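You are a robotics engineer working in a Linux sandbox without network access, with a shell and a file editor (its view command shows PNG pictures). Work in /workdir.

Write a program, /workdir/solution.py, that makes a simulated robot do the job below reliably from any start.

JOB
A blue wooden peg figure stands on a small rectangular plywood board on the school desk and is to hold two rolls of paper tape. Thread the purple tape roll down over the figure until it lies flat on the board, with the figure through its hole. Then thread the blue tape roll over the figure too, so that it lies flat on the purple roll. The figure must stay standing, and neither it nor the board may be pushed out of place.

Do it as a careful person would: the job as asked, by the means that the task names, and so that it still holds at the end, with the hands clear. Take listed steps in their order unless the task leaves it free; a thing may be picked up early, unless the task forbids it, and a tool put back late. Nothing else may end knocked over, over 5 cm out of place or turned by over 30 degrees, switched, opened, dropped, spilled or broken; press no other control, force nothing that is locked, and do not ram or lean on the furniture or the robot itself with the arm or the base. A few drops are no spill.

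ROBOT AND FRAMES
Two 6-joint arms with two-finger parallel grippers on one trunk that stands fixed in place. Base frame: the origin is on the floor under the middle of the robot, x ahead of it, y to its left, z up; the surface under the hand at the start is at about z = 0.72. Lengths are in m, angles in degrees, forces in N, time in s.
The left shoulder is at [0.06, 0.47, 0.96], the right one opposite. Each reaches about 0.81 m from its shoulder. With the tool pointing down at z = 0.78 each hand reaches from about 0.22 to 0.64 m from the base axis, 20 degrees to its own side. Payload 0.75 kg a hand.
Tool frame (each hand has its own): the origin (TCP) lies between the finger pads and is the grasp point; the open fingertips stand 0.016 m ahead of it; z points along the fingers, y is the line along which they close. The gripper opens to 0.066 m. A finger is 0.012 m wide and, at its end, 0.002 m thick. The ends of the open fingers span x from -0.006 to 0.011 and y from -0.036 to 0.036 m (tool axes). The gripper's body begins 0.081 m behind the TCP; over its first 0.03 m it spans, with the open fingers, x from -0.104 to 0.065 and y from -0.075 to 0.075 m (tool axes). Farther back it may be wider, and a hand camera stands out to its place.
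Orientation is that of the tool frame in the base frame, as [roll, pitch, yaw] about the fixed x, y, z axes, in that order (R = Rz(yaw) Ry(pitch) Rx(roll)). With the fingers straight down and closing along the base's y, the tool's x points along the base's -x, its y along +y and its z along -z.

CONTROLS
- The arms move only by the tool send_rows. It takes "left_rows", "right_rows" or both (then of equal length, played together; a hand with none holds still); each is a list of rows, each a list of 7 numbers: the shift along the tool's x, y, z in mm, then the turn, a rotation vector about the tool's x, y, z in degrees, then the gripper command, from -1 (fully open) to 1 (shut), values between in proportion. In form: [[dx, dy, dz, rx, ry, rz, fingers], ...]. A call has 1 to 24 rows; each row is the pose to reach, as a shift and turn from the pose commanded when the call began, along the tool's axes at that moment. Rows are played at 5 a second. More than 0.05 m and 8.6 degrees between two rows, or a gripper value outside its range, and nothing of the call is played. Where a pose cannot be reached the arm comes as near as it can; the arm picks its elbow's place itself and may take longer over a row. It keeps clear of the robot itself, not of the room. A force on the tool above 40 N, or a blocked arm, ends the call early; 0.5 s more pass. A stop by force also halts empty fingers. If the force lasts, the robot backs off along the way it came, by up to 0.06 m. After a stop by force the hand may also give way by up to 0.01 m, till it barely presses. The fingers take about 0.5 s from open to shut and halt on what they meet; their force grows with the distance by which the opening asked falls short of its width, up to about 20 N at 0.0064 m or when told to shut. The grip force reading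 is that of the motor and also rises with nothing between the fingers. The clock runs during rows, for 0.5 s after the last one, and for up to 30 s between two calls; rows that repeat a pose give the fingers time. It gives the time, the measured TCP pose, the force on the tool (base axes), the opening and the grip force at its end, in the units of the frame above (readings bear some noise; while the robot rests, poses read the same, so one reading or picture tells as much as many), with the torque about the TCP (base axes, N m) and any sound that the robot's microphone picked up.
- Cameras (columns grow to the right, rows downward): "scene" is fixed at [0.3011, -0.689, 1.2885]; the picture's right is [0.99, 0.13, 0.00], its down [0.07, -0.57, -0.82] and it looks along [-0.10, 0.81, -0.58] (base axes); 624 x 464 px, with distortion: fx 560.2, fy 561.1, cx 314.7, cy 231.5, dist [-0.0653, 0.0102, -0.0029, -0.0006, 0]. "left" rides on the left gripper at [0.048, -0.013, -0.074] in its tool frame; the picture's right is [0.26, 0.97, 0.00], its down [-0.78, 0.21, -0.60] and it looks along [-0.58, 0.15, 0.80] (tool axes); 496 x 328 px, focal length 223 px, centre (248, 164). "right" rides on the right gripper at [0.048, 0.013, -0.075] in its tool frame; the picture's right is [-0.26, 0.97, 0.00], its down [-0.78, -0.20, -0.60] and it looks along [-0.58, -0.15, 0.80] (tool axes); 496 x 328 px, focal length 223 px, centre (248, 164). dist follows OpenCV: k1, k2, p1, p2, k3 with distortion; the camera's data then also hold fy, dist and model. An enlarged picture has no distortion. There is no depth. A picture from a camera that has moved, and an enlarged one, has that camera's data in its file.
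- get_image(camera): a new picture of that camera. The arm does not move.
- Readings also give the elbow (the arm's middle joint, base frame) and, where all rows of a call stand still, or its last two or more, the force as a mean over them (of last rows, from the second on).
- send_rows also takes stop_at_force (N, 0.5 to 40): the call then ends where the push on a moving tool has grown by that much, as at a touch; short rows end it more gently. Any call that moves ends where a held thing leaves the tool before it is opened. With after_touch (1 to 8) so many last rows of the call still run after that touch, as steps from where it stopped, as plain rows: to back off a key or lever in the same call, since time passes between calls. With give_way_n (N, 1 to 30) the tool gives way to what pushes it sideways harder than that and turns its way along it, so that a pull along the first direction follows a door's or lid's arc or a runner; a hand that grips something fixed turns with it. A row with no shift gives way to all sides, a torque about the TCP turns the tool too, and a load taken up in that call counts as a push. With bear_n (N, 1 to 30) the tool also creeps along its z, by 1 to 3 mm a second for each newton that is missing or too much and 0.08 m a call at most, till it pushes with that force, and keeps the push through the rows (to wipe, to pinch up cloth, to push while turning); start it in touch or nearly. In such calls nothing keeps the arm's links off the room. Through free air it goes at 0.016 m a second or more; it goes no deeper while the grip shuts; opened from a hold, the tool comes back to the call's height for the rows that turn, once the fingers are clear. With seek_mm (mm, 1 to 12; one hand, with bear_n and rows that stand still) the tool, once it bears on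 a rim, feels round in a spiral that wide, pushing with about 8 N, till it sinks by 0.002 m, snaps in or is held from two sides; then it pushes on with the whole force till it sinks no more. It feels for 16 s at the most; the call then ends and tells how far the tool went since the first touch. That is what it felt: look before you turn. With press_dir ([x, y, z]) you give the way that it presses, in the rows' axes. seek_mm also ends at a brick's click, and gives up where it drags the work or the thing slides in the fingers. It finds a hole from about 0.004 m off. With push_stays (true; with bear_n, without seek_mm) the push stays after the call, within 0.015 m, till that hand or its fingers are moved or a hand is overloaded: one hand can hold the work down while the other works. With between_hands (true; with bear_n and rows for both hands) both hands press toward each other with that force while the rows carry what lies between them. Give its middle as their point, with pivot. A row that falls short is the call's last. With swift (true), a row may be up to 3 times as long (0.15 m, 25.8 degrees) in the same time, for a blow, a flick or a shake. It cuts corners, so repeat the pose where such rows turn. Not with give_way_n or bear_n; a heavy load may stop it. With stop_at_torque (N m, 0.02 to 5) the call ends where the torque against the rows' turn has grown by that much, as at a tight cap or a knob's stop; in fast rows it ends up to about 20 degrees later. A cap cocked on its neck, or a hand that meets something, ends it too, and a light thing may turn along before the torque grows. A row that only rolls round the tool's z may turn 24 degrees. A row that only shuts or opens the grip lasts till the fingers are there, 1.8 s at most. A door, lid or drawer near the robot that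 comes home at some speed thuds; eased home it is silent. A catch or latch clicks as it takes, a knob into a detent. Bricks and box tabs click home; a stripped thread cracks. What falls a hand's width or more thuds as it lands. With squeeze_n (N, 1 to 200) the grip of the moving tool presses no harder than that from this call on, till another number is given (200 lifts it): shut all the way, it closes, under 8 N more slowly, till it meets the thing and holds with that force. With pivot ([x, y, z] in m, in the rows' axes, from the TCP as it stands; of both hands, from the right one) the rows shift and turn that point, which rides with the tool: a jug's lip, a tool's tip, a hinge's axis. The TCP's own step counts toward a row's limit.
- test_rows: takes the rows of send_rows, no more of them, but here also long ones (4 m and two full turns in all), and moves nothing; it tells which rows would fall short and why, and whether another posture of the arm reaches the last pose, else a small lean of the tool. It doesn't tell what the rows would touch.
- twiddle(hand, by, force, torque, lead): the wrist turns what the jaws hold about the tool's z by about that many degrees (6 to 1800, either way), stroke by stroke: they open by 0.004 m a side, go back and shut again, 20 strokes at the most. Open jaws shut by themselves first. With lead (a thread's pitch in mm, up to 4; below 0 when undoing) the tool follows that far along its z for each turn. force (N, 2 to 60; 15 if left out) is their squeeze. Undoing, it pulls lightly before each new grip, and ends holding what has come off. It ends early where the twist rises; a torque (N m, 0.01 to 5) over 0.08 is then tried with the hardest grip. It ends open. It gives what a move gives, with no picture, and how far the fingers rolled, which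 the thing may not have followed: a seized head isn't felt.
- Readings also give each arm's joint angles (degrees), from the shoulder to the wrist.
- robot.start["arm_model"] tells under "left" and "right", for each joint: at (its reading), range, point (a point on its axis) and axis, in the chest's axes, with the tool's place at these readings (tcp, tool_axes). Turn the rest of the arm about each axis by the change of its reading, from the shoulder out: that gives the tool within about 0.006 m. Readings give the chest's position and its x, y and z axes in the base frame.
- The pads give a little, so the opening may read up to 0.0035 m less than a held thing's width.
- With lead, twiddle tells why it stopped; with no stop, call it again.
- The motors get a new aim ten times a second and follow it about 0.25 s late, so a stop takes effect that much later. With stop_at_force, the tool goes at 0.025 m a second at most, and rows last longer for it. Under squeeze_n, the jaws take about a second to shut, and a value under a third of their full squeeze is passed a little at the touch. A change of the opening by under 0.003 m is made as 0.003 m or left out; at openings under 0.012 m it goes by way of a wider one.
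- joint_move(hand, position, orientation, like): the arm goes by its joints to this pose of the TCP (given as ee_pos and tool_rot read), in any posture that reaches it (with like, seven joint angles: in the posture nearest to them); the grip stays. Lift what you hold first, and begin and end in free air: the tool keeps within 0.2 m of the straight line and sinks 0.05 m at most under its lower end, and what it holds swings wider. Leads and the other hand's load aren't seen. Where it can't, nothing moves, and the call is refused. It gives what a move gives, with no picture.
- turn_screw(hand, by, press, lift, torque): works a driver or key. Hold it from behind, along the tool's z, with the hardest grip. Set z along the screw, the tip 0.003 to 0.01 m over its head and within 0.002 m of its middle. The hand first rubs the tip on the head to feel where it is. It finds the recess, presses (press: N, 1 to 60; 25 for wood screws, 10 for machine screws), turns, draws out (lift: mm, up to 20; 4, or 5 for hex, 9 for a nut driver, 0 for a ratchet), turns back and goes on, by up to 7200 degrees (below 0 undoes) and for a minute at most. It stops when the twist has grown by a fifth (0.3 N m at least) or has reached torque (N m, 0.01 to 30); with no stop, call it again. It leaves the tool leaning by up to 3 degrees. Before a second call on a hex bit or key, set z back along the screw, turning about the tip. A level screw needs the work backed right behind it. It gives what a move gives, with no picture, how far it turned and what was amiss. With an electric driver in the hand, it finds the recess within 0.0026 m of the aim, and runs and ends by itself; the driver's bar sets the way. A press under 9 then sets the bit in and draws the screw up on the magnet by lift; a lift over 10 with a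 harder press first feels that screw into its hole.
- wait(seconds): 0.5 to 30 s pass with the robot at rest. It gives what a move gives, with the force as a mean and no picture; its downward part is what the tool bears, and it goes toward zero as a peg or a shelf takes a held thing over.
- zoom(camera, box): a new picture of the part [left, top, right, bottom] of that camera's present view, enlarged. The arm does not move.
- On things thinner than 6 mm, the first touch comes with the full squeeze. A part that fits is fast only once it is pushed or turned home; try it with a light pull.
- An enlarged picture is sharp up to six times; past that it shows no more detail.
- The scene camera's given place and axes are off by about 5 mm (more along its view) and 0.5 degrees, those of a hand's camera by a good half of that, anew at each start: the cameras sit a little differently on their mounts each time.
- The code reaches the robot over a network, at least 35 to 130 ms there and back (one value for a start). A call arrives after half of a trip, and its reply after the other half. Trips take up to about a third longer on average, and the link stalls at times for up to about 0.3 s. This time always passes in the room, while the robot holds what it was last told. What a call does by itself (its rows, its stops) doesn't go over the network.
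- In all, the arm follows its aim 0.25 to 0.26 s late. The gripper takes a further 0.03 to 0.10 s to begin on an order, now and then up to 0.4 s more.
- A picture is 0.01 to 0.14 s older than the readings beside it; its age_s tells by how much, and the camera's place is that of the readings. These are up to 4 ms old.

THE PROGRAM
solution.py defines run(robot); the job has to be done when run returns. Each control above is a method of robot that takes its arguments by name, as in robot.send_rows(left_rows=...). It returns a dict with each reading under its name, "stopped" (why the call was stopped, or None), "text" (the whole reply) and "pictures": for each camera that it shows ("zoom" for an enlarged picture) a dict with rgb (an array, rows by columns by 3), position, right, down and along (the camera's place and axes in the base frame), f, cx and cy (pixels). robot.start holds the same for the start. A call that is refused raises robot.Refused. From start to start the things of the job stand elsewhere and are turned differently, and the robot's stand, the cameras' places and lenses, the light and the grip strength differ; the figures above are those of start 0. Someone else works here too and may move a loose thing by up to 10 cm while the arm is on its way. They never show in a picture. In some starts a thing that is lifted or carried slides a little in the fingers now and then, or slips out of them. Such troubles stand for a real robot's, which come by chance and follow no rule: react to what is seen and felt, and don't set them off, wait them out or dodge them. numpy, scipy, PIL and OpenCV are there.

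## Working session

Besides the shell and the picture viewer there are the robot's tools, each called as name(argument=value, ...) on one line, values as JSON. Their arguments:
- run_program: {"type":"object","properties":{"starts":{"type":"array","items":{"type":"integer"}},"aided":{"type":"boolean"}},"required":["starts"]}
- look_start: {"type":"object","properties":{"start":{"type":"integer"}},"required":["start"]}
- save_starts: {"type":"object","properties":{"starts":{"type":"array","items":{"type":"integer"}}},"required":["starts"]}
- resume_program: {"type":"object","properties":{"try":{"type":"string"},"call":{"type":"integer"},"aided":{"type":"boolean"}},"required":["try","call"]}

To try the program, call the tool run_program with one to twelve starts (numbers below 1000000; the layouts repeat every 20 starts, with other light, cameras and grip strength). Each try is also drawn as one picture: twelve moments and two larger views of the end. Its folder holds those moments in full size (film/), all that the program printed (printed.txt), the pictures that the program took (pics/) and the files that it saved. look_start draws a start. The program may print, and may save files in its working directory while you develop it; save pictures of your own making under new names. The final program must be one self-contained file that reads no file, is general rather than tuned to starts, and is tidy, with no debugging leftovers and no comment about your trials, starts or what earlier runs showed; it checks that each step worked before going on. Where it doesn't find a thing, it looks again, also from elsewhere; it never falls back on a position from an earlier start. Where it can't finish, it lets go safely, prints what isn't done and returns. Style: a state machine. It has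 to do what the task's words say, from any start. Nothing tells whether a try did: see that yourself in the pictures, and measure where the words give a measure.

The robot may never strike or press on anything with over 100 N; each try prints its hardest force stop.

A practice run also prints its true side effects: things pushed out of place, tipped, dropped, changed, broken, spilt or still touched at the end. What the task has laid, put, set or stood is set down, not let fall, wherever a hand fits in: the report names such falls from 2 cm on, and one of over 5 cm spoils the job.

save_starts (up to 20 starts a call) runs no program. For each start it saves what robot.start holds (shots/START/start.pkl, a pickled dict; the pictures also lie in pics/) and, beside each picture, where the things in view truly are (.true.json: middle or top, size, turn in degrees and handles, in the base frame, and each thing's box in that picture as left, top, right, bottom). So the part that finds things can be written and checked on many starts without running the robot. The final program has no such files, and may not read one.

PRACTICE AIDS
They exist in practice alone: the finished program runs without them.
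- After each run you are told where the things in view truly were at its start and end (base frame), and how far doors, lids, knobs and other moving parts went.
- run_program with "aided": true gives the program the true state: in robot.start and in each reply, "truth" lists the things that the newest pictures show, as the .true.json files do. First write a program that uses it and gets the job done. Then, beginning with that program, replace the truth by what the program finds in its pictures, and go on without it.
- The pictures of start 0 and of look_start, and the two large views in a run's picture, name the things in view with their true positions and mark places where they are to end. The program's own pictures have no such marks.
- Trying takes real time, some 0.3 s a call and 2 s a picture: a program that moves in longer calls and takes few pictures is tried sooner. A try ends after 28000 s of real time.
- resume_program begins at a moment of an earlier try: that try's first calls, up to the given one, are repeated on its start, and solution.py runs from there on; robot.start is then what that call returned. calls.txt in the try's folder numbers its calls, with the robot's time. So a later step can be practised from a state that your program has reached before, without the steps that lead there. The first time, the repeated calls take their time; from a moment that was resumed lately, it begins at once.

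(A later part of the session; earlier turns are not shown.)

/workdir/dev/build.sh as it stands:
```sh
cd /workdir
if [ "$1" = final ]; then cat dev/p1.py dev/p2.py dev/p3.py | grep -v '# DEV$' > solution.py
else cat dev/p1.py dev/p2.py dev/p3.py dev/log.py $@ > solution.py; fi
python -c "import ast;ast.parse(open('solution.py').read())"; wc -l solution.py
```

```bash
cd /workdir && ls runs | tail -8; cat dev/log.py; cat dev/stage.py; grep -n -A40 "^SET_ASIDE" runs/017_start27/dev.txt | cut -c1-220 | head -90
```

```text
013_start33
013_start36
014_start27
015_start27
016_start27
016_start28
017_start26
017_start27


# DEV LOGGING
import pickle, time, traceback
np.set_printoptions(precision=1, suppress=True, linewidth=220, sign=' ', floatmode='fixed')
LOG = []
import builtins
DEV = []
STATES = []
def print(*a):
    line = ' '.join(str(x) for x in a); DEV.append(line)
    w = line.split()
    if w and w[0] in State.__members__ and len(w) == 3: STATES.append(w[0][:4].lower() + ('' if w[0] != 'GRASP' else '(%s,%s)' % (w[1][0], w[2][0])))
    elif not line.startswith(' ') or 'STOP' in line or 'SOUND' in line: STATES.append('[%s]' % line.strip()[:110])
class Spy:
    def __init__(self, robot):
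        self._r = robot; self.start = robot.start; self.Refused = robot.Refused; self.calls = 0; self.truth = robot.start.get('truth'); self.fmax = 0; self.t = 0
    def __getattr__(self, name):
        def call(**kw):
            r = getattr(self._r, name)(**kw); self.calls += 1
            if r.get('truth') is not None and r.get('pictures'): self.truth = r['truth']
            if r.get('stopped'): print('   STOP call', self.calls, r['stopped'][:200])
            if 'sound' in r and r['sound']: print('   SOUND', r['sound'])
            for s in ('left', 'right'):
                if s + '_rows' in kw: self.F = np.linalg.norm(r[s + '_ft_force']); self.fmax = max(self.fmax, self.F); self.t = r['time']
            for k, p in (r.get('pictures') or {}).items():
                LOG.append(dict(kind='pic', tag='%d %s' % (self.calls, kw['camera']), pic=p, truth=r.get('truth'), call=self.calls))
            return r
        return call
_look = Arm.look
def look(self, box=None):
    v = _look(self, box); LOG[-1].update(origin=v.origin, tool=tuple(self.tool), held=self.held and tuple(self.held), side=self.side); return v
Arm.look = look
_move = Arm.move
def move(self, goal, pace=0.025, touch=False):
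    p0 = self.tool.point; _move(self, goal, pace, touch); H = turn(UP * self.heading(goal.point))
    print('      move', self.robot.calls, self.side[0], H.T @ (goal.point - p0) * 1000, 'err', H.T @ (self.tool.point - goal.point) * 1000, np.degrees(H.T @ turn_vector(self.tool.frame @ goal.frame.T)), 'str %.3f F %.0f gap %.1f' % (self.stretch(goal.point, goal.frame), self.robot.F, self.gap * 1000))
Arm.move = move
def dev_step(self, offset, room):
    f = self.stand.place(FIGURE); H = turn(UP * self.arm.heading(f.point)); held = self.arm.held
    LOG[-1].update(shapes=[(s.colour, type(s).__name__, tuple(self.stand.place(s))) for s in self.stand.seats] + [('plywood', 'Board', tuple(self.stand.pose))] + [(self.roll.colour, 'Roll', tuple(self.carried))])
    off = H.T @ turn_between(f.axis, UP) @ f.frame @ offset; out = ''
    T = LOG[-1].get('truth') or []
    ft = [t for t in T if t['name'] == 'wooden peg figure']; rt = [t for t in T if t['name'] == 'paper tape roll' and np.linalg.norm(np.array(t['centre']) - self.carried.point) < 0.04]
    if ft and rt:
        r = max(rt, key=lambda t: t['centre'][2]); tr = H.T @ (np.array(r['centre']) - ft[0]['centre'] + UP * 0.030)
        out = 'ERR %s true tilt %d fig %s %d' % ((off - tr) * 1000, r['tilt'], ft[0]['centre'], ft[0]['tilt'])
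    print('   thread', self.robot.calls, off * 1000, 'room %.1f' % (room * 1000), 'tilt', np.degrees(H.T @ (self.carried.axis - f.axis))[:2], 'hold %.1f' % (1000 * (held.point - TIP) @ held.axis), 'up', np.degrees(f.axis[:2]), 'figoff', self.stand.seats[FIGURE].point[:2] * 1000, out)
Job.dev_step = dev_step
def run(robot):
    spy = Spy(robot); t0 = time.process_time()
    try:
        job = Job(spy)
        if 'stage' in globals(): stage(job); job = Job2(job, spy) if 'Job2' in globals() else job
        job.run()
    finally:
        print('calls', spy.calls, 'time', spy.t, 'cpu %.0f' % (time.process_time() - t0), 'Fmax %.0f' % spy.fmax)
        builtins.print(' '.join(STATES)); open('dev.txt', 'w').write('\n'.join(DEV) + '\n')
        pickle.dump(LOG, open('log.pkl', 'wb'))

# Staged setbacks (dev only): the scenario is picked by where the first roll truly lies.
def stage(job):
    x, y, _ = next(t['centre'] for t in job.robot.start['truth'] if t['name'] == 'paper tape roll' and t['centre'][1] < -0.1)
    todo = list(next(v for k, v in SCENARIOS.items() if np.hypot(k[0] - x, k[1] - y) < 0.003))
    def drop():
        arm = job.arm; rows = [[0, 0, 0, 0, 0, 0, g] for g in (-0.75, -0.75, 1, 1, 1)]
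        arm.read(job.robot.send_rows(**{arm.side + '_rows': rows})); print('STAGED', todo.pop(0), (job.carried.point * 1000).round())
    spot = job.handover_spot
    def handover_spot(a, b):
        if todo and todo[0][0] == 'far': s = todo.pop(0); print('STAGED', s); return np.array([*s[1], DESK_Z])
        return spot(a, b)
    job.handover_spot = handover_spot
    aim = job.aim
    def staged_aim():
        if todo and todo[0][:2] == ('carry', job.roll.colour):
            arm = job.arm; way = job.places[FIGURE].point - arm.tool.point; way[2] = 0
            arm.move(arm.tool.shifted(way - unit(way) * todo[0][2])); drop()
        return aim()
    job.aim = staged_aim
    step = job.dev_step
    def dev_step(offset, room):
        step(offset, room)
        if todo and todo[0][:2] == ('thread', job.roll.colour) and offset[2] < todo[0][2]: drop()
    job.dev_step = dev_step
SCENARIOS = {(0.51, -0.227): [('far', (0.55, 0.02))],
             (0.362, -0.232): [('far', (0.565, -0.02))]}
85:SET_ASIDE blue left
86-      move 62 l [111.8  23.3  -1.0] err [-2.5 -0.8 -2.8] [-0.3  0.6  0.0] str 0.536 F 24 gap 43.6
87-      move 64 l [ -4.1   6.1 -82.4] err [ 2.4 -1.7  2.5] [ 0.2 -0.2 -0.5] str 0.524 F 7 gap 43.2
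88-      move 66 l [  0.6  -2.7 -22.1] err [  5.6   1.8  12.0] [-0.1 -1.5  0.3] str 0.527 F 23 gap 43.2
89-      move 67 l [ 0.3  0.2  1.6] err [ 1.2  0.1 -0.8] [-0.1 -0.2 -0.0] str 0.533 F 23 gap 43.2
90-      move 69 l [  0.0   0.0  92.5] err [-1.8  0.7 -6.7] [ 0.0  0.7  0.1] str 0.534 F 9 gap 66.0
91-CHOOSE_HAND blue left
92-APPROACH blue left
93-      move 70 l [-87.0  13.0  16.7] err [ 1.4 -0.2  1.1] [-0.3 -0.5  0.0] str 0.475 F 20 gap 66.0
94-   costs 0/40:0.42 15/40:0.65 -15/40:0.40 30/44:0.89 -30/44:0.49 45/44:2.08 -45/44:1.76 60/44:5.69 -60/44:5.35 75/44:11.13 -75/44:9.25 90/44:15.91 -90/44:13.14
95-GRASP blue left
96-      move 72 l [16.8  3.1 -3.9] err [-0.5 -0.2  2.2] [-0.0  0.0 -0.3] str 0.465 F 6 gap 66.0
97-   grasp 0.1 miss [-49.6  59.5 104.0] axis [-0.1  4.3] z 11.9 shift [-1.3  0.1  0.5]
98-      move 74 l [ 37.6   3.6 -62.1] err [-0.5 -0.3 -1.5] [ 0.1 -0.1  0.3] str 0.496 F 17 gap 66.0
99-   grasp 0.045 miss [-18.0  29.2  44.5] axis [ 0.6  3.3] z 8.2 shift [-1.1  0.2  0.6]
100-      move 76 l [ 17.7  -4.0 -27.6] err [ 0.4 -0.2 -0.2] [ 0.0  0.0 -0.2] str 0.513 F 20 gap 66.0
101-   grasp 0.018 miss [-5.8 14.5 16.7] axis [ 0.6  3.2] z 8.2 shift [-0.9  0.2  0.5]
102-      move 78 l [ 14.1  -6.7 -16.8] err [ 0.6  0.2  0.3] [ 0.0  0.0 -0.2] str 0.526 F 21 gap 66.0
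103-   grasp 0.0 miss [ 2.3  0.8  0.1] axis [ 0.6  3.4] z 8.4 shift [-0.9  0.2  0.5]
104-      move 81 l [  0.0   0.0  97.8] err [ 1.3 -0.0 -0.7] [-0.0 -0.1 -0.1] str 0.528 F 10 gap 45.7
105:SET_ASIDE blue left
106-      move 82 l [-44.5 -79.6   0.7] err [ 0.1  2.5  2.2] [ 0.3 -0.2  0.3] str 0.502 F 20 gap 45.7
107-      move 84 l [ -5.8  -4.5 -75.6] err [-1.8  0.1 -0.3] [ 0.0  0.1  0.1] str 0.496 F 5 gap 45.7
108-      move 86 l [  0.8  -0.9 -20.0] err [ 1.1 -0.3 -0.3] [ 0.2  0.1 -0.3] str 0.495 F 17 gap 44.2
109-      move 87 l [ 0.4 -0.4 -9.0] err [ 1.7 -0.1  0.8] [ 0.0  0.0 -0.2] str 0.497 F 19 gap 44.2
110-      move 88 l [ 0.4 -0.4 -9.0] err [ 4.0 -0.2  5.0] [ 0.0 -0.7 -0.2] str 0.499 F 21 gap 44.2
111-      move 89 l [ 0.5 -0.4 -8.9] err [ 5.5 -0.2  8.7] [ 0.1 -1.1 -0.2] str 0.504 F 19 gap 44.2
112-      move 90 l [ 0.2  0.1  1.6] err [ 1.2  0.2  1.3] [ 0.1 -0.4 -0.4] str 0.509 F 12 gap 44.2
113-      move 92 l [   0.0    0.0  102.8] err [ 2.9 -0.6  4.0] [ 0.1 -0.5 -0.3] str 0.510 F 15 gap 66.0
114-CHOOSE_HAND blue left
115-      move 93 l [-223.8  364.1  151.0] err [ 0.8  0.6  5.7] [-0.5 -1.8  0.2] str 0.259 F 9 gap 66.0
116-APPROACH blue right
117-      move 94 r [ 316.1  158.5 -152.5] err [ -2.0  -2.8 -14.7] [-0.7  1.4 -0.3] str 0.469 F 18 gap 65.6
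118-      move 95 r [  2.0   2.8  14.7] err [-0.6 -1.1  0.4] [-0.4  0.1  0.1] str 0.469 F 16 gap 65.6
119-   costs 0/22:0.38 15/24:1.34 -15/24:0.58 30/26:3.15 -30/26:0.78 45/34:2.60 -45/34:0.81 60/44:2.65 -60/44:0.76 75/44:6.08 -75/44:4.10 90/44:10.53 -90/44:7.98
120-GRASP blue right
121-      move 97 r [ 37.6  -9.3 -17.0] err [-1.1 -1.0  0.2] [ 0.5  0.1 -0.2] str 0.506 F 21 gap 65.6
122-   grasp 0.1 miss [-27.2 -29.1 100.8] axis [-3.7  1.9] z -1.9 shift [ 2.1  1.7 -0.3]
123-      move 99 r [ 20.6   2.9 -56.3] err [-0.3 -1.7 -0.6] [-0.3  0.2  0.7] str 0.522 F 20 gap 65.6
124-   grasp 0.045 miss [-10.5 -15.9  43.5] axis [-3.4  1.9] z -1.4 shift [ 2.1  1.7 -0.3]
125-      move 101 r [ 11.2   3.6 -25.7] err [ 0.5 -0.4 -0.5] [-0.1  0.1  0.1] str 0.533 F 21 gap 65.6
126-   grasp 0.018 miss [-4.6 -4.9 17.2] axis [-3.4  2.0] z -1.3 shift [ 2.1  1.7 -0.3]
127-      move 103 r [  6.7  -0.3 -17.2] err [-0.1  0.2 -0.0] [-0.1  0.0  0.1] str 0.541 F 21 gap 65.6
128-   grasp 0.0 miss [ 0.6 -0.5  0.1] axis [-3.4  2.1] z -1.5 shift [ 2.1  1.7 -0.3]
129-      move 106 r [   0.0    0.0  106.4] err [-1.2  1.9 -4.0] [-0.3  0.5  0.2] str 0.541 F 8 gap 46.0
130-AIM blue right
131-      move 107 r [-56.7 -52.3   2.5] err [ 0.1  1.7  3.0] [ 0.1 -0.3 -0.0] str 0.485 F 22 gap 46.0
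132-   partsup [0.82, 0.7, 0.89] [133, 118, 142]
133-   shows glossy blue True 0.81 93 0.78 [-0.3  1.8  0.1] 2.0
134-THREAD blue right
135-   thread 108 [-26.1  53.0 107.5] room 80.7 tilt [-0.3 -2.7] hold 4.8 up [-1.4  2.1] figoff [ 0.9  4.1] ERR [-6.9  0.3 -0.5] true tilt 4 fig [0.51, -0.11, 0.758] 0
136-      move 109 r [ 25.6 -53.5 -19.4] err [ 0.0 -0.1  0.9] [ 0.2 -0.3  0.2] str 0.508 F 15 gap 46.0
137-   partsup [0.94, 0.68, 0.86] [83, 94, 86]
138-   thread 110 [  5.9   0.7  89.5] room 64.2 tilt [-1.1 -0.4] hold 4.7 up [-0.9  2.8] figoff [ 0.2  3.1] ERR [-1.3  1.3  0.5] true tilt 2 fig [0.51, -0.11, 0.758] 0
139-      move 111 r [-5.9 -0.8 -3.4] err [ 1.5 -0.3  0.0] [-0.1 -0.4 -0.3] str 0.502 F 21 gap 46.0
140-   partsup [0.96, 0.77, 0.88] [89, 84, 102]
141-   thread 112 [ 1.8 -1.4 86.2] room 60.4 tilt [-1.0 -0.4] hold 5.2 up [-1.2  2.9] figoff [-0.1  2.4] ERR [-0.5  0.5  0.2] true tilt 2 fig [0.51, -0.11, 0.758] 0
142-      move 113 r [ -2.1   0.3 -20.3] err [-1.0  0.1 -0.4] [ 0.2 -0.2 -0.2] str 0.502 F 6 gap 46.0
143-   partsup [0.86, 0.62, 0.95] [94, 45, 135]
144-   thread 114 [-0.9 -1.6 65.7] room 39.9 tilt [ 0.0 -0.9] hold 4.9 up [-2.0  2.5] figoff [ 0.0  1.9] ERR [-0.4  0.5  0.7] true tilt 2 fig [0.51, -0.11, 0.758] 0
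145-      move 115 r [  0.9   1.0 -12.1] err [-1.5  0.2 -0.9] [-0.0  0.3 -0.1] str 0.502 F 18 gap 46.0
```

```bash
cd /workdir && sh dev/build.sh && cat dev/sum.py dev/t15.py
```

```text
1212 solution.py
import sys,re,numpy as np
A=[];S=[]
for r in sys.argv[1:]:
    eps=[];cur=None;gr=0;lean=None
    for l in open(r+'/dev.txt'):
        if l.startswith('THREAD') and cur is None: cur=[];name=l.split()[1][0]+l.split()[2][0]
        if l.startswith(('RELEASE','SET_ASIDE','RECOVER')) and cur: eps.append((name,cur)); cur=None
        if l.startswith('   thread') and cur is not None:
            v=[float(x) for x in re.findall(r'-?\d+\.?\d*',l)]
            cur.append(v)
    for name,c in eps:
        c=[v for v in c if len(v)>=20]
        if not c: continue
        c=np.array([v[:20] for v in c]); off=c[:,1:4]; err=c[:,12:15]; true=off-err
        m=true[:,2]<69; d=np.hypot(*true[m,:2].T) if m.any() else np.zeros(1)
        A+=list(err[m]); S+=list(d)
        print('%-14s %s n%d first err %4.1f | true miss max %.1f | err max %.1f z %4.1f | hold %4.1f..%4.1f tilt %d end h %.1f tilt %d | fig moved %.1f'%(r[5:],name,len(c),np.hypot(*err[0,:2]),d.max(),np.hypot(*err[m,:2].T).max() if m.any() else 0,err[-1,2],c[:,7].min(),c[:,7].max(),c[:,15].max(),true[-1,2]-(7.5 if name[0]=='p' else 22.5),c[-1,15],1000*np.hypot(*(c[-1,16:18]-c[0,16:18]))))
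A=np.array(A);print('err mean',A.mean(0).round(2),'rms',np.sqrt((A**2).mean(0)).round(2),'true miss rms %.2f max %.1f'%(np.sqrt(np.mean(np.square(S))),max(S)))
import sys,pickle,re,numpy as np
for r in sys.argv[1:]:
    L=open(r+'/dev.txt').read().split('\n'); log={l['call']:l for l in pickle.load(open(r+'/log.pkl','rb'))}
    for i,l in enumerate(L):
        if l.startswith('SET_ASIDE'):
            j=i+1
            while L[j].startswith(' '): j+=1
            mv=[x for x in L[i:j] if 'move' in x and float(x.split()[-1])<60]
            v=[float(x) for x in re.findall(r'-?\d+\.?\d*',mv[-1])]; p=log[max(c for c in log if c<v[0])]
            z=max(t['centre'][2] for t in p['truth'] if t['name']=='paper tape roll')*1000-727.5
            print(r[5:],'true gap aimed %.1f, z err %.1f, F %d'%(z+v[3],v[6],v[11]),end=' | ')
```

run_program(starts=[37,38,39,40,41,42,43,44], aided=true)

```text
start 37: the program ran to its end; ended at 91 s after 70 calls; force stops 0; side effects: none; picture: runs/018_start37/film.png
truly, at the start (base frame, m): paper tape roll middle [0.311, -0.231, 0.727], turned -74.0 degrees; plywood plaque middle [0.41, -0.11, 0.724], turned -90.0 degrees; paper tape roll middle [0.337, 0.088, 0.727], turned 48.0 degrees; twine reel middle [0.492, -0.315, 0.736], turned -86.0 degrees; wooden peg figure middle [0.41, -0.11, 0.758], turned -90.0 degrees; button middle [0.531, -0.247, 0.722], turned -72.0 degrees; button middle [0.534, -0.216, 0.722], turned -99.0 degrees; button middle [0.532, -0.18, 0.722], turned -96.0 degrees; lamp shade middle [0.678, -0.255, 1.164], turned to 0.0 degrees (shut -50.0, open 50.0); button middle [0.566, -0.247, 0.722], turned -90.0 degrees; button middle [0.568, -0.214, 0.722], turned -93.0 degrees;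 twine reel middle [0.593, -0.302, 0.736], turned -65.0 degrees; button middle [0.568, -0.183, 0.722], turned -76.0 degrees; pink paper middle [0.43, -0.48, 0.732], its own corners [[0.288, -0.382, 0.732], [0.292, -0.582, 0.732], [0.572, -0.578, 0.732], [0.568, -0.378, 0.732]], 100% lying open; pink folder middle [0.425, -0.48, 0.726], turned -88.0 degrees; crumpled foil middle [0.654, -0.193, 0.734], turned -87.0 degrees
truly, at the end (base frame, m): paper tape roll middle [0.409, -0.111, 0.735], turned -70.0 degrees; plywood plaque middle [0.41, -0.11, 0.724], turned -90.0 degrees; paper tape roll middle [0.411, -0.109, 0.75], turned 31.0 degrees; stapler arm middle [0.464, 0.456, 0.835], turned to -0.0 degrees (shut 0.0, open 16.0); stapler middle [0.465, 0.458, 0.803], turned -112.0 degrees; plywood star middle [0.387, 0.456, 0.726], turned -68.0 degrees; clear box middle [0.45, 0.458, 0.754], turned -90.0 degrees; pink paper middle [0.43, -0.48, 0.732], its own corners [[0.288, -0.382, 0.732], [0.292, -0.582, 0.732], [0.572, -0.578, 0.732], [0.568, -0.378, 0.732]], 100% lying open; pink folder middle [0.425, -0.48, 0.726], turned -88.0 degrees; clear bead case lid middle [0.558, 0.338, 0.803], turned to -0.0 degrees (shut 0.0, open 105.0); clear box middle [0.495, 0.338, 0.754], turned -90.0 degrees; twine reel middle [0.492, -0.315, 0.736], turned -86.0 degrees; wooden bead middle [0.52, 0.36, 0.735], turned -66.0 degrees; wooden bead middle [0.52, 0.339, 0.735], turned -102.0 degrees; wooden bead middle [0.523, 0.316, 0.735], turned -77.0 degrees; wooden bead middle [0.546, 0.362, 0.735], turned -111.0 degrees
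truly, parts that move: lamp shade turns from -50 (shut) to 50 (open) degrees: 0 at the start, 0 to 0 on the way, 0 at the end; stapler arm turns from 0 (shut) to 16 (open) degrees: -0 at the start, -0 to -0 on the way, -0 at the end; clear bead case lid turns from 0 (shut) to 105 (open) degrees: -0 at the start, -0 to -0 on the way, -0 at the end
surv choo appr gras(p,r) aim thre rele insp choo appr gras(b,r) aim thre rele insp park [Done: both rolls lie flat around the standing figure.] [calls 70 time 90.6 cpu 7 Fmax 25]

start 38: the program ran to its end; ended at 90 s after 69 calls; force stops 0; side effects: none; picture: runs/018_start38/film.png
truly, at the start (base frame, m): paper tape roll middle [0.335, -0.235, 0.727], turned -173.0 degrees; plywood plaque middle [0.46, -0.06, 0.724], turned -90.0 degrees; paper tape roll middle [0.345, 0.04, 0.727], turned 60.0 degrees; wooden peg figure middle [0.46, -0.06, 0.758], turned -90.0 degrees; twine reel middle [0.542, -0.265, 0.736], turned -86.0 degrees; pink paper middle [0.48, -0.43, 0.732], its own corners [[0.338, -0.332, 0.732], [0.342, -0.532, 0.732], [0.622, -0.528, 0.732], [0.618, -0.328, 0.732]], 100% lying open; pink folder middle [0.475, -0.43, 0.726], turned -88.0 degrees; button middle [0.581, -0.197, 0.722], turned -72.0 degrees; plywood offcut middle [0.558, 0.159, 0.729], turned -115.0 degrees; button middle [0.584, -0.166, 0.722], turned -99.0 degrees; button middle [0.582, -0.13, 0.722], turned -96.0 degrees; button middle [0.616, -0.197, 0.722], turned -90.0 degrees; plywood offcut middle [0.581, 0.181, 0.735], turned -39.0 degrees; plywood offcut middle [0.57, 0.172, 0.723], turned -70.0 degrees; twine reel middle [0.643, -0.252, 0.736], turned -65.0 degrees; button middle [0.618,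 -0.164, 0.722], turned -93.0 degrees
truly, at the end (base frame, m): paper tape roll middle [0.459, -0.06, 0.735], turned -153.0 degrees; plywood plaque middle [0.46, -0.06, 0.724], turned -90.0 degrees; paper tape roll middle [0.461, -0.06, 0.75], turned 69.0 degrees; stapler arm middle [0.514, 0.506, 0.835], turned to -0.0 degrees (shut 0.0, open 16.0); stapler middle [0.515, 0.508, 0.803], turned -112.0 degrees; pink paper middle [0.48, -0.43, 0.732], its own corners [[0.338, -0.332, 0.732], [0.342, -0.532, 0.732], [0.622, -0.528, 0.732], [0.618, -0.328, 0.732]], 100% lying open; plywood star middle [0.437, 0.506, 0.726], turned -68.0 degrees; pink folder middle [0.475, -0.43, 0.726], turned -88.0 degrees; clear box middle [0.5, 0.508, 0.754], turned -90.0 degrees; clear box middle [0.545, 0.388, 0.754], turned -90.0 degrees; clear bead case lid middle [0.608, 0.388, 0.803], turned to -0.0 degrees (shut 0.0, open 105.0); wooden bead middle [0.57, 0.41, 0.735], turned -66.0 degrees; wooden bead middle [0.57, 0.389, 0.735], turned -102.0 degrees; wooden bead middle [0.573, 0.366, 0.735], turned -77.0 degrees; twine reel middle [0.542, -0.265, 0.736], turned -86.0 degrees; clear bead case middle [0.61, 0.388, 0.761], turned -90.0 degrees
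truly, parts that move: stapler arm turns from 0 (shut) to 16 (open) degrees: -0 at the start, -0 to -0 on the way, -0 at the end; clear bead case lid turns from 0 (shut) to 105 (open) degrees: -0 at the start, -0 to -0 on the way, -0 at the end
surv choo appr gras(p,r) aim thre rele insp choo appr gras(b,r) aim thre rele insp park [Done: both rolls lie flat around the standing figure.] [calls 69 time 90.4 cpu 7 Fmax 22]

start 39: the program ran to its end; ended at 92 s after 69 calls; force stops 0; side effects: none; picture: runs/018_start39/film.png
truly, at the start (base frame, m): paper tape roll middle [0.311, -0.164, 0.727], turned 26.0 degrees; plywood plaque middle [0.41, -0.11, 0.724], turned -90.0 degrees; paper tape roll middle [0.281, -0.04, 0.727], turned 91.0 degrees; wooden peg figure middle [0.41, -0.11, 0.758], turned -90.0 degrees; plywood offcut middle [0.508, 0.109, 0.729], turned -115.0 degrees; lamp shade middle [0.678, -0.255, 1.164], turned to 0.0 degrees (shut -50.0, open 50.0); plywood offcut middle [0.531, 0.131, 0.735], turned -39.0 degrees; plywood offcut middle [0.52, 0.122, 0.723], turned -70.0 degrees; twine reel middle [0.492, -0.315, 0.736], turned -86.0 degrees; pink paper middle [0.43, -0.48, 0.732], its own corners [[0.288, -0.383, 0.732], [0.292, -0.582, 0.732], [0.572, -0.578, 0.732], [0.568, -0.378, 0.732]], 100% lying open; pink folder middle [0.425, -0.48, 0.726], turned -88.0 degrees; drawing paper middle [0.545, 0.168, 0.72], its own corners [[0.397, 0.273, 0.721], [0.396, 0.063, 0.721], [0.693, 0.063, 0.72], [0.694, 0.273, 0.72]], 100% lying open; lamp arm middle [0.676, -0.606, 1.069], turned to -0.0 degrees (shut -25.0, open 15.0); twine reel middle [0.593, -0.302, 0.736], turned -65.0 degrees; button middle [0.531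, -0.248, 0.722], turned -73.0 degrees; button middle [0.566, -0.248, 0.722], turned -90.0 degrees
truly, at the end (base frame, m): paper tape roll middle [0.41, -0.11, 0.735], turned 23.0 degrees; plywood plaque middle [0.41, -0.11, 0.724], turned -90.0 degrees; paper tape roll middle [0.409, -0.112, 0.75], turned 23.0 degrees; stapler arm middle [0.464, 0.456, 0.835], turned to -0.0 degrees (shut 0.0, open 16.0); stapler middle [0.465, 0.458, 0.803], turned -112.0 degrees; plywood star middle [0.388, 0.456, 0.726], turned -68.0 degrees; clear box middle [0.45, 0.458, 0.754], turned -90.0 degrees; pink paper middle [0.43, -0.48, 0.732], its own corners [[0.288, -0.383, 0.732], [0.292, -0.582, 0.732], [0.572, -0.578, 0.732], [0.568, -0.378, 0.732]], 100% lying open; pink folder middle [0.425, -0.48, 0.726], turned -88.0 degrees; clear bead case lid middle [0.558, 0.338, 0.803], turned to -0.0 degrees (shut 0.0, open 105.0); clear box middle [0.495, 0.338, 0.754], turned -90.0 degrees; twine reel middle [0.492, -0.315, 0.736], turned -86.0 degrees; wooden bead middle [0.546, 0.362, 0.735], turned -111.0 degrees; clear bead case middle [0.56, 0.338, 0.761], turned -90.0 degrees; button middle [0.531, -0.248, 0.722], turned -73.0 degrees; twine reel middle [0.593, -0.302, 0.736], turned -65.0 degrees
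truly, parts that move: lamp shade turns from -50 (shut) to 50 (open) degrees: 0 at the start, 0 to 0 on the way, 0 at the end; lamp arm turns from -25 (shut) to 15 (open) degrees: -0 at the start, -0 to -0 on the way, -0 at the end; stapler arm turns from 0 (shut) to 16 (open) degrees: -0 at the start, -0 to -0 on the way, -0 at the end; clear bead case lid turns from 0 (shut) to 105 (open) degrees: -0 at the start, -0 to -0 on the way, -0 at the end
surv choo appr gras(p,r) aim thre rele insp choo appr gras(b,r) aim thre rele insp park [Done: both rolls lie flat around the standing figure.] [calls 69 time 92.3 cpu 7 Fmax 18]

start 40: the program ran to its end; ended at 104 s after 78 calls; force stops 0; side effects: none; picture: runs/018_start40/film.png
truly, at the start (base frame, m): paper tape roll middle [0.29, -0.221, 0.727], turned -46.0 degrees; plywood plaque middle [0.41, -0.11, 0.724], turned -90.0 degrees; paper tape roll middle [0.308, 0.081, 0.727], turned -22.0 degrees; wooden peg figure middle [0.41, -0.11, 0.758], turned -90.0 degrees; plywood offcut middle [0.508, 0.109, 0.729], turned -115.0 degrees; plywood offcut middle [0.531, 0.131, 0.735], turned -39.0 degrees; plywood offcut middle [0.52, 0.122, 0.723], turned -70.0 degrees; twine reel middle [0.492, -0.315, 0.736], turned -86.0 degrees; drawing paper middle [0.545, 0.168, 0.72], its own corners [[0.397, 0.273, 0.721], [0.396, 0.063, 0.721], [0.693, 0.063, 0.72], [0.693, 0.273, 0.72]], 100% lying open; pink paper middle [0.43, -0.48, 0.732], its own corners [[0.288, -0.382, 0.732], [0.292, -0.582, 0.732], [0.572, -0.578, 0.732], [0.568, -0.378, 0.732]], 100% lying open; pink folder middle [0.425, -0.48, 0.726], turned -88.0 degrees; button middle [0.531, -0.247, 0.722], turned -72.0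 degrees; twine reel middle [0.593, -0.302, 0.736], turned -65.0 degrees; button middle [0.534, -0.216, 0.722], turned -99.0 degrees; button middle [0.566, -0.247, 0.722], turned -90.0 degrees; clear bead case lid middle [0.558, 0.338, 0.803], turned to -0.0 degrees (shut 0.0, open 105.0)
truly, at the end (base frame, m): paper tape roll middle [0.41, -0.109, 0.735], turned -20.0 degrees; plywood plaque middle [0.41, -0.11, 0.724], turned -90.0 degrees; paper tape roll middle [0.411, -0.109, 0.75], turned -42.0 degrees; stapler arm middle [0.464, 0.456, 0.835], turned to -0.0 degrees (shut 0.0, open 16.0); stapler middle [0.465, 0.458, 0.803], turned -112.0 degrees; plywood star middle [0.387, 0.456, 0.726], turned -68.0 degrees; clear box middle [0.45, 0.458, 0.754], turned -90.0 degrees; pink paper middle [0.43, -0.48, 0.732], its own corners [[0.288, -0.382, 0.732], [0.292, -0.582, 0.732], [0.572, -0.578, 0.732], [0.568, -0.378, 0.732]], 100% lying open; pink folder middle [0.425, -0.48, 0.726], turned -88.0 degrees; clear bead case lid middle [0.558, 0.338, 0.803], turned to -0.0 degrees (shut 0.0, open 105.0); clear box middle [0.495, 0.338, 0.754], turned -90.0 degrees; twine reel middle [0.492, -0.315, 0.736], turned -86.0 degrees; clear bead case middle [0.56, 0.338, 0.761], turned -90.0 degrees; button middle [0.531, -0.247, 0.722], turned -72.0 degrees; twine reel middle [0.593, -0.302, 0.736], turned -65.0 degrees; wooden peg figure middle [0.41, -0.11, 0.758], turned -90.0 degrees
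truly, parts that move: clear bead case lid turns from 0 (shut) to 105 (open) degrees: -0 at the start, -0 to -0 on the way, -0 at the end; stapler arm turns from 0 (shut) to 16 (open) degrees: -0 at the start, -0 to -0 on the way, -0 at the end
surv choo appr gras(p,r) appr choo appr gras(p,r) aim thre rele insp choo appr gras(b,r) aim thre rele insp park [Done: both rolls lie flat around the standing figure.] [calls 78 time 104.2 cpu 7 Fmax 21]

start 41: the program ran to its end; ended at 146 s after 103 calls; force stops 0; side effects: none; picture: runs/018_start41/film.png
truly, at the start (base frame, m): paper tape roll middle [0.467, -0.232, 0.727], turned -71.0 degrees; plywood plaque middle [0.51, -0.06, 0.724], turned -90.0 degrees; paper tape roll middle [0.419, 0.163, 0.727], turned 173.0 degrees; wooden peg figure middle [0.51, -0.06, 0.758], turned -90.0 degrees; twine reel middle [0.592, -0.265, 0.736], turned -86.0 degrees; pink paper middle [0.53, -0.43, 0.732], its own corners [[0.388, -0.333, 0.732], [0.392, -0.532, 0.732], [0.672, -0.528, 0.732], [0.668, -0.328, 0.732]], 100% lying open; button middle [0.631, -0.198, 0.722], turned -73.0 degrees; pink folder middle [0.525, -0.43, 0.726], turned -88.0 degrees; button middle [0.634, -0.166, 0.722], turned -99.0 degrees; button middle [0.632, -0.131, 0.722], turned -96.0 degrees; plywood offcut middle [0.608, 0.159, 0.729], turned -115.0 degrees; button middle [0.666, -0.198, 0.722], turned -90.0 degrees; button middle [0.668, -0.164, 0.722], turned -93.0 degrees; plywood offcut middle [0.631, 0.181, 0.735], turned -39.0 degrees; plywood offcut middle [0.62, 0.172, 0.723], turned -70.0 degrees; button middle [0.668, -0.133, 0.722], turned -76.0 degrees
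truly, at the end (base frame, m): paper tape roll middle [0.512, -0.059, 0.735], turned -72.0 degrees; plywood plaque middle [0.51, -0.06, 0.724], turned -90.0 degrees; paper tape roll middle [0.51, -0.06, 0.75], turned -161.0 degrees; stapler arm middle [0.564, 0.506, 0.835], turned to -0.0 degrees (shut 0.0, open 16.0); pink paper middle [0.53, -0.43, 0.732], its own corners [[0.388, -0.333, 0.732], [0.392, -0.532, 0.732], [0.672, -0.528, 0.732], [0.668, -0.328, 0.732]], 100% lying open; plywood star middle [0.488, 0.506, 0.726], turned -68.0 degrees; stapler middle [0.565, 0.508, 0.803], turned -112.0 degrees; pink folder middle [0.525, -0.43, 0.726], turned -88.0 degrees; clear box middle [0.55, 0.508, 0.754], turned -90.0 degrees; clear box middle [0.595, 0.388, 0.754], turned -90.0 degrees; clear bead case lid middle [0.658, 0.388, 0.803], turned to -0.0 degrees (shut 0.0, open 105.0); twine reel middle [0.592, -0.265, 0.736], turned -86.0 degrees; wooden bead middle [0.62, 0.41, 0.735], turned -66.0 degrees; wooden bead middle [0.62, 0.389, 0.735], turned -102.0 degrees; wooden bead middle [0.623, 0.366, 0.735], turned -77.0 degrees; wooden bead middle [0.646, 0.412, 0.735], turned -111.0 degrees
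truly, parts that move: stapler arm turns from 0 (shut) to 16 (open) degrees: -0 at the start, -0 to -0 on the way, -0 at the end; clear bead case lid turns from 0 (shut) to 105 (open) degrees: -0 at the start, -0 to -0 on the way, -0 at the end; stool seat turns from 0 (shut) to 3600 (open) degrees: -0 at the start, -0 to -0 on the way, -0 at the end
surv choo appr gras(p,r) appr choo appr gras(p,r) aim thre rele insp choo appr gras(b,l) set_ choo appr gras(b,r) aim thre rele insp park [Done: both rolls lie flat around the standing figure.] [calls 103 time 146.3 cpu 9 Fmax 27]

start 42: the program ran to its end; ended at 94 s after 74 calls; force stops 0; side effects: none; picture: runs/018_start42/film.png
truly, at the start (base frame, m): paper tape roll middle [0.294, -0.22, 0.727], turned -30.0 degrees; plywood plaque middle [0.41, -0.11, 0.724], turned -90.0 degrees; paper tape roll middle [0.298, -0.016, 0.727], turned 6.0 degrees; wooden peg figure middle [0.41, -0.11, 0.758], turned -90.0 degrees; plywood offcut middle [0.508, 0.109, 0.729], turned -115.0 degrees; plywood offcut middle [0.531, 0.131, 0.735], turned -39.0 degrees; plywood offcut middle [0.52, 0.122, 0.723], turned -70.0 degrees; lamp shade middle [0.678, -0.255, 1.164], turned to 0.0 degrees (shut -50.0, open 50.0); drawing paper middle [0.545, 0.168, 0.72], its own corners [[0.397, 0.273, 0.721], [0.396, 0.063, 0.721], [0.693, 0.063, 0.72], [0.694, 0.273, 0.72]], 100% lying open; lamp arm middle [0.676, -0.606, 1.069], turned to -0.0 degrees (shut -25.0, open 15.0); pink paper middle [0.43, -0.48, 0.732], its own corners [[0.288, -0.383, 0.732], [0.292, -0.582, 0.732], [0.572, -0.578, 0.732], [0.568, -0.378, 0.732]], 100% lying open; twine reel middle [0.492, -0.315, 0.736], turned -86.0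 degrees; pink folder middle [0.425, -0.48, 0.726], turned -88.0 degrees; button middle [0.532, -0.18, 0.722], turned -96.0 degrees; button middle [0.568, -0.183, 0.722], turned -76.0 degrees; button middle [0.534, -0.216, 0.722], turned -99.0 degrees
truly, at the end (base frame, m): paper tape roll middle [0.411, -0.112, 0.735], turned -24.0 degrees; plywood plaque middle [0.41, -0.11, 0.724], turned -90.0 degrees; paper tape roll middle [0.414, -0.109, 0.75], turned 21.0 degrees; stapler arm middle [0.464, 0.456, 0.835], turned to -0.0 degrees (shut 0.0, open 16.0); stapler middle [0.465, 0.458, 0.803], turned -112.0 degrees; plywood star middle [0.388, 0.456, 0.726], turned -68.0 degrees; clear box middle [0.45, 0.458, 0.754], turned -90.0 degrees; pink paper middle [0.43, -0.48, 0.732], its own corners [[0.288, -0.383, 0.732], [0.292, -0.582, 0.732], [0.572, -0.578, 0.732], [0.568, -0.378, 0.732]], 100% lying open; pink folder middle [0.425, -0.48, 0.726], turned -88.0 degrees; clear bead case lid middle [0.558, 0.338, 0.803], turned to -0.0 degrees (shut 0.0, open 105.0); clear box middle [0.495, 0.338, 0.754], turned -90.0 degrees; twine reel middle [0.492, -0.315, 0.736], turned -86.0 degrees; wooden bead middle [0.52, 0.36, 0.735], turned -66.0 degrees; wooden bead middle [0.52, 0.339, 0.735], turned -102.0 degrees; wooden bead middle [0.523, 0.316, 0.735], turned -77.0 degrees; wooden bead middle [0.546, 0.362, 0.735], turned -111.0 degrees
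truly, parts that move: lamp shade turns from -50 (shut) to 50 (open) degrees: 0 at the start, 0 to 0 on the way, 0 at the end; lamp arm turns from -25 (shut) to 15 (open) degrees: -0 at the start, -0 to -0 on the way, -0 at the end; stapler arm turns from 0 (shut) to 16 (open) degrees: -0 at the start, -0 to -0 on the way, -0 at the end; clear bead case lid turns from 0 (shut) to 105 (open) degrees: -0 at the start, -0 to -0 on the way, -0 at the end
surv choo appr gras(p,r) aim thre rele insp choo appr gras(b,r) aim thre rele insp park [Done: both rolls lie flat around the standing figure.] [calls 74 time 94.3 cpu 8 Fmax 23]

start 43: the program ran to its end; ended at 107 s after 80 calls; force stops 0; side effects: none; picture: runs/018_start43/film.png
truly, at the start (base frame, m): paper tape roll middle [0.532, -0.223, 0.727], turned -15.0 degrees; plywood plaque middle [0.46, -0.11, 0.724], turned -90.0 degrees; paper tape roll middle [0.352, 0.029, 0.727], turned -4.0 degrees; wooden peg figure middle [0.46, -0.11, 0.758], turned -90.0 degrees; twine reel middle [0.542, -0.315, 0.736], turned -86.0 degrees; plywood offcut middle [0.558, 0.109, 0.729], turned -115.0 degrees; button middle [0.581, -0.248, 0.722], turned -73.0 degrees; button middle [0.584, -0.216, 0.722], turned -99.0 degrees; plywood offcut middle [0.581, 0.131, 0.735], turned -39.0 degrees; plywood offcut middle [0.57, 0.122, 0.723], turned -70.0 degrees; button middle [0.582, -0.18, 0.722], turned -96.0 degrees; pink paper middle [0.48, -0.48, 0.732], its own corners [[0.338, -0.383, 0.732], [0.342, -0.582, 0.732], [0.622, -0.578, 0.732], [0.618, -0.378, 0.732]], 100% lying open; pink folder middle [0.475, -0.48, 0.726], turned -88.0 degrees; button middle [0.616, -0.248, 0.722], turned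 -90.0 degrees; button middle [0.618, -0.214, 0.722], turned -93.0 degrees; button middle [0.618, -0.183, 0.722], turned -76.0 degrees
truly, at the end (base frame, m): paper tape roll middle [0.46, -0.11, 0.735], turned -5.0 degrees; plywood plaque middle [0.46, -0.11, 0.724], turned -90.0 degrees; paper tape roll middle [0.461, -0.11, 0.75], turned -7.0 degrees; stapler middle [0.515, 0.458, 0.803], turned -112.0 degrees; plywood star middle [0.438, 0.456, 0.726], turned -68.0 degrees; clear box middle [0.5, 0.458, 0.754], turned -90.0 degrees; pink paper middle [0.48, -0.48, 0.732], its own corners [[0.338, -0.383, 0.732], [0.342, -0.582, 0.732], [0.622, -0.578, 0.732], [0.618, -0.378, 0.732]], 100% lying open; pink folder middle [0.475, -0.48, 0.726], turned -88.0 degrees; clear box middle [0.545, 0.338, 0.754], turned -90.0 degrees; twine reel middle [0.542, -0.315, 0.736], turned -86.0 degrees; clear bead case lid middle [0.608, 0.338, 0.803], turned to -0.0 degrees (shut 0.0, open 105.0); wooden bead middle [0.596, 0.362, 0.735], turned -111.0 degrees; clear bead case middle [0.61, 0.338, 0.761], turned -90.0 degrees; wooden peg figure middle [0.461, -0.11, 0.758], turned -90.0 degrees; button middle [0.581, -0.248, 0.722], turned -73.0 degrees; button middle [0.584, -0.216, 0.722], turned -99.0 degrees
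truly, parts that move: clear bead case lid turns from 0 (shut) to 105 (open) degrees: -0 at the start, -0 to -0 on the way, -0 at the end; stapler arm turns from 0 (shut) to 16 (open) degrees: -0 at the start, -0 to -0 on the way, -0 at the end
surv choo appr gras(p,r) appr surv choo appr gras(p,r) aim thre rele insp choo appr gras(b,r) aim thre rele insp park [Done: both rolls lie flat around the standing figure.] [calls 80 time 107.0 cpu 8 Fmax 25]

start 44: the program ran to its end; ended at 150 s after 118 calls; force stops 0; side effects: none; picture: runs/018_start44/film.png
truly, at the start (base frame, m): paper tape roll middle [0.394, -0.268, 0.727], turned 55.0 degrees; plywood plaque middle [0.46, -0.11, 0.724], turned -90.0 degrees; paper tape roll middle [0.395, 0.067, 0.727], turned -103.0 degrees; twine reel middle [0.542, -0.315, 0.736], turned -86.0 degrees; pink paper middle [0.48, -0.48, 0.732], its own corners [[0.338, -0.382, 0.732], [0.342, -0.582, 0.732], [0.622, -0.578, 0.732], [0.618, -0.378, 0.732]], 100% lying open; pink folder middle [0.475, -0.48, 0.726], turned -88.0 degrees; wooden peg figure middle [0.46, -0.11, 0.758], turned -90.0 degrees; button middle [0.581, -0.247, 0.722], turned -72.0 degrees; button middle [0.584, -0.216, 0.722], turned -99.0 degrees; twine reel middle [0.643, -0.302, 0.736], turned -65.0 degrees; button middle [0.616, -0.247, 0.722], turned -90.0 degrees; button middle [0.582, -0.18, 0.722], turned -96.0 degrees; button middle [0.618, -0.214, 0.722], turned -93.0 degrees; button middle [0.618, -0.183, 0.722], turned -76.0 degrees; lamp arm middle [0.726, -0.606, 1.069], turned to -0.0 degrees (shut -25.0, open 15.0); plywood offcut middle [0.558, 0.109, 0.729], turned -115.0 degrees
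truly, at the end (base frame, m): paper tape roll middle [0.459, -0.11, 0.735], turned 68.0 degrees; plywood plaque middle [0.46, -0.11, 0.724], turned -90.0 degrees; paper tape roll middle [0.459, -0.11, 0.75], turned -112.0 degrees; plywood star middle [0.437, 0.456, 0.726], turned -68.0 degrees; clear box middle [0.5, 0.458, 0.754], turned -90.0 degrees; pink paper middle [0.48, -0.48, 0.732], its own corners [[0.338, -0.382, 0.732], [0.342, -0.582, 0.732], [0.622, -0.578, 0.732], [0.618, -0.378, 0.732]], 100% lying open; pink folder middle [0.475, -0.48, 0.726], turned -88.0 degrees; clear box middle [0.545, 0.338, 0.754], turned -90.0 degrees; clear bead case lid middle [0.608, 0.338, 0.803], turned to -0.0 degrees (shut 0.0, open 105.0); twine reel middle [0.542, -0.315, 0.736], turned -86.0 degrees; clear bead case middle [0.61, 0.338, 0.761], turned -90.0 degrees; wooden peg figure middle [0.46, -0.11, 0.758], turned -90.0 degrees; button middle [0.581, -0.247, 0.722], turned -72.0 degrees; button middle [0.584, -0.216, 0.722], turned -99.0 degrees; twine reel middle [0.643, -0.302, 0.736], turned -65.0 degrees; button middle [0.616, -0.247, 0.722], turned -90.0 degrees
truly, parts that move: lamp arm turns from -25 (shut) to 15 (open) degrees: -0 at the start, -0 to -0 on the way, -0 at the end; clear bead case lid turns from 0 (shut) to 105 (open) degrees: -0 at the start, -0 to -0 on the way, -0 at the end; stapler arm turns from 0 (shut) to 16 (open) degrees: -0 at the start, -0 to -0 on the way, -0 at the end
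surv choo appr gras(p,r) appr choo appr gras(p,r) aim thre rele insp choo appr gras(b,r) [STOP call 58 stopped in row 9 (right hand): the held thing left the tool; the commanded pose is now the measur] [GRASP: Dropped] reco surv choo appr gras(b,r) aim thre set_ choo appr gras(b,r) aim thre rele insp park [Done: both rolls lie flat around the standing figure.] [calls 118 time 150.1 cpu 9 Fmax 30]
```

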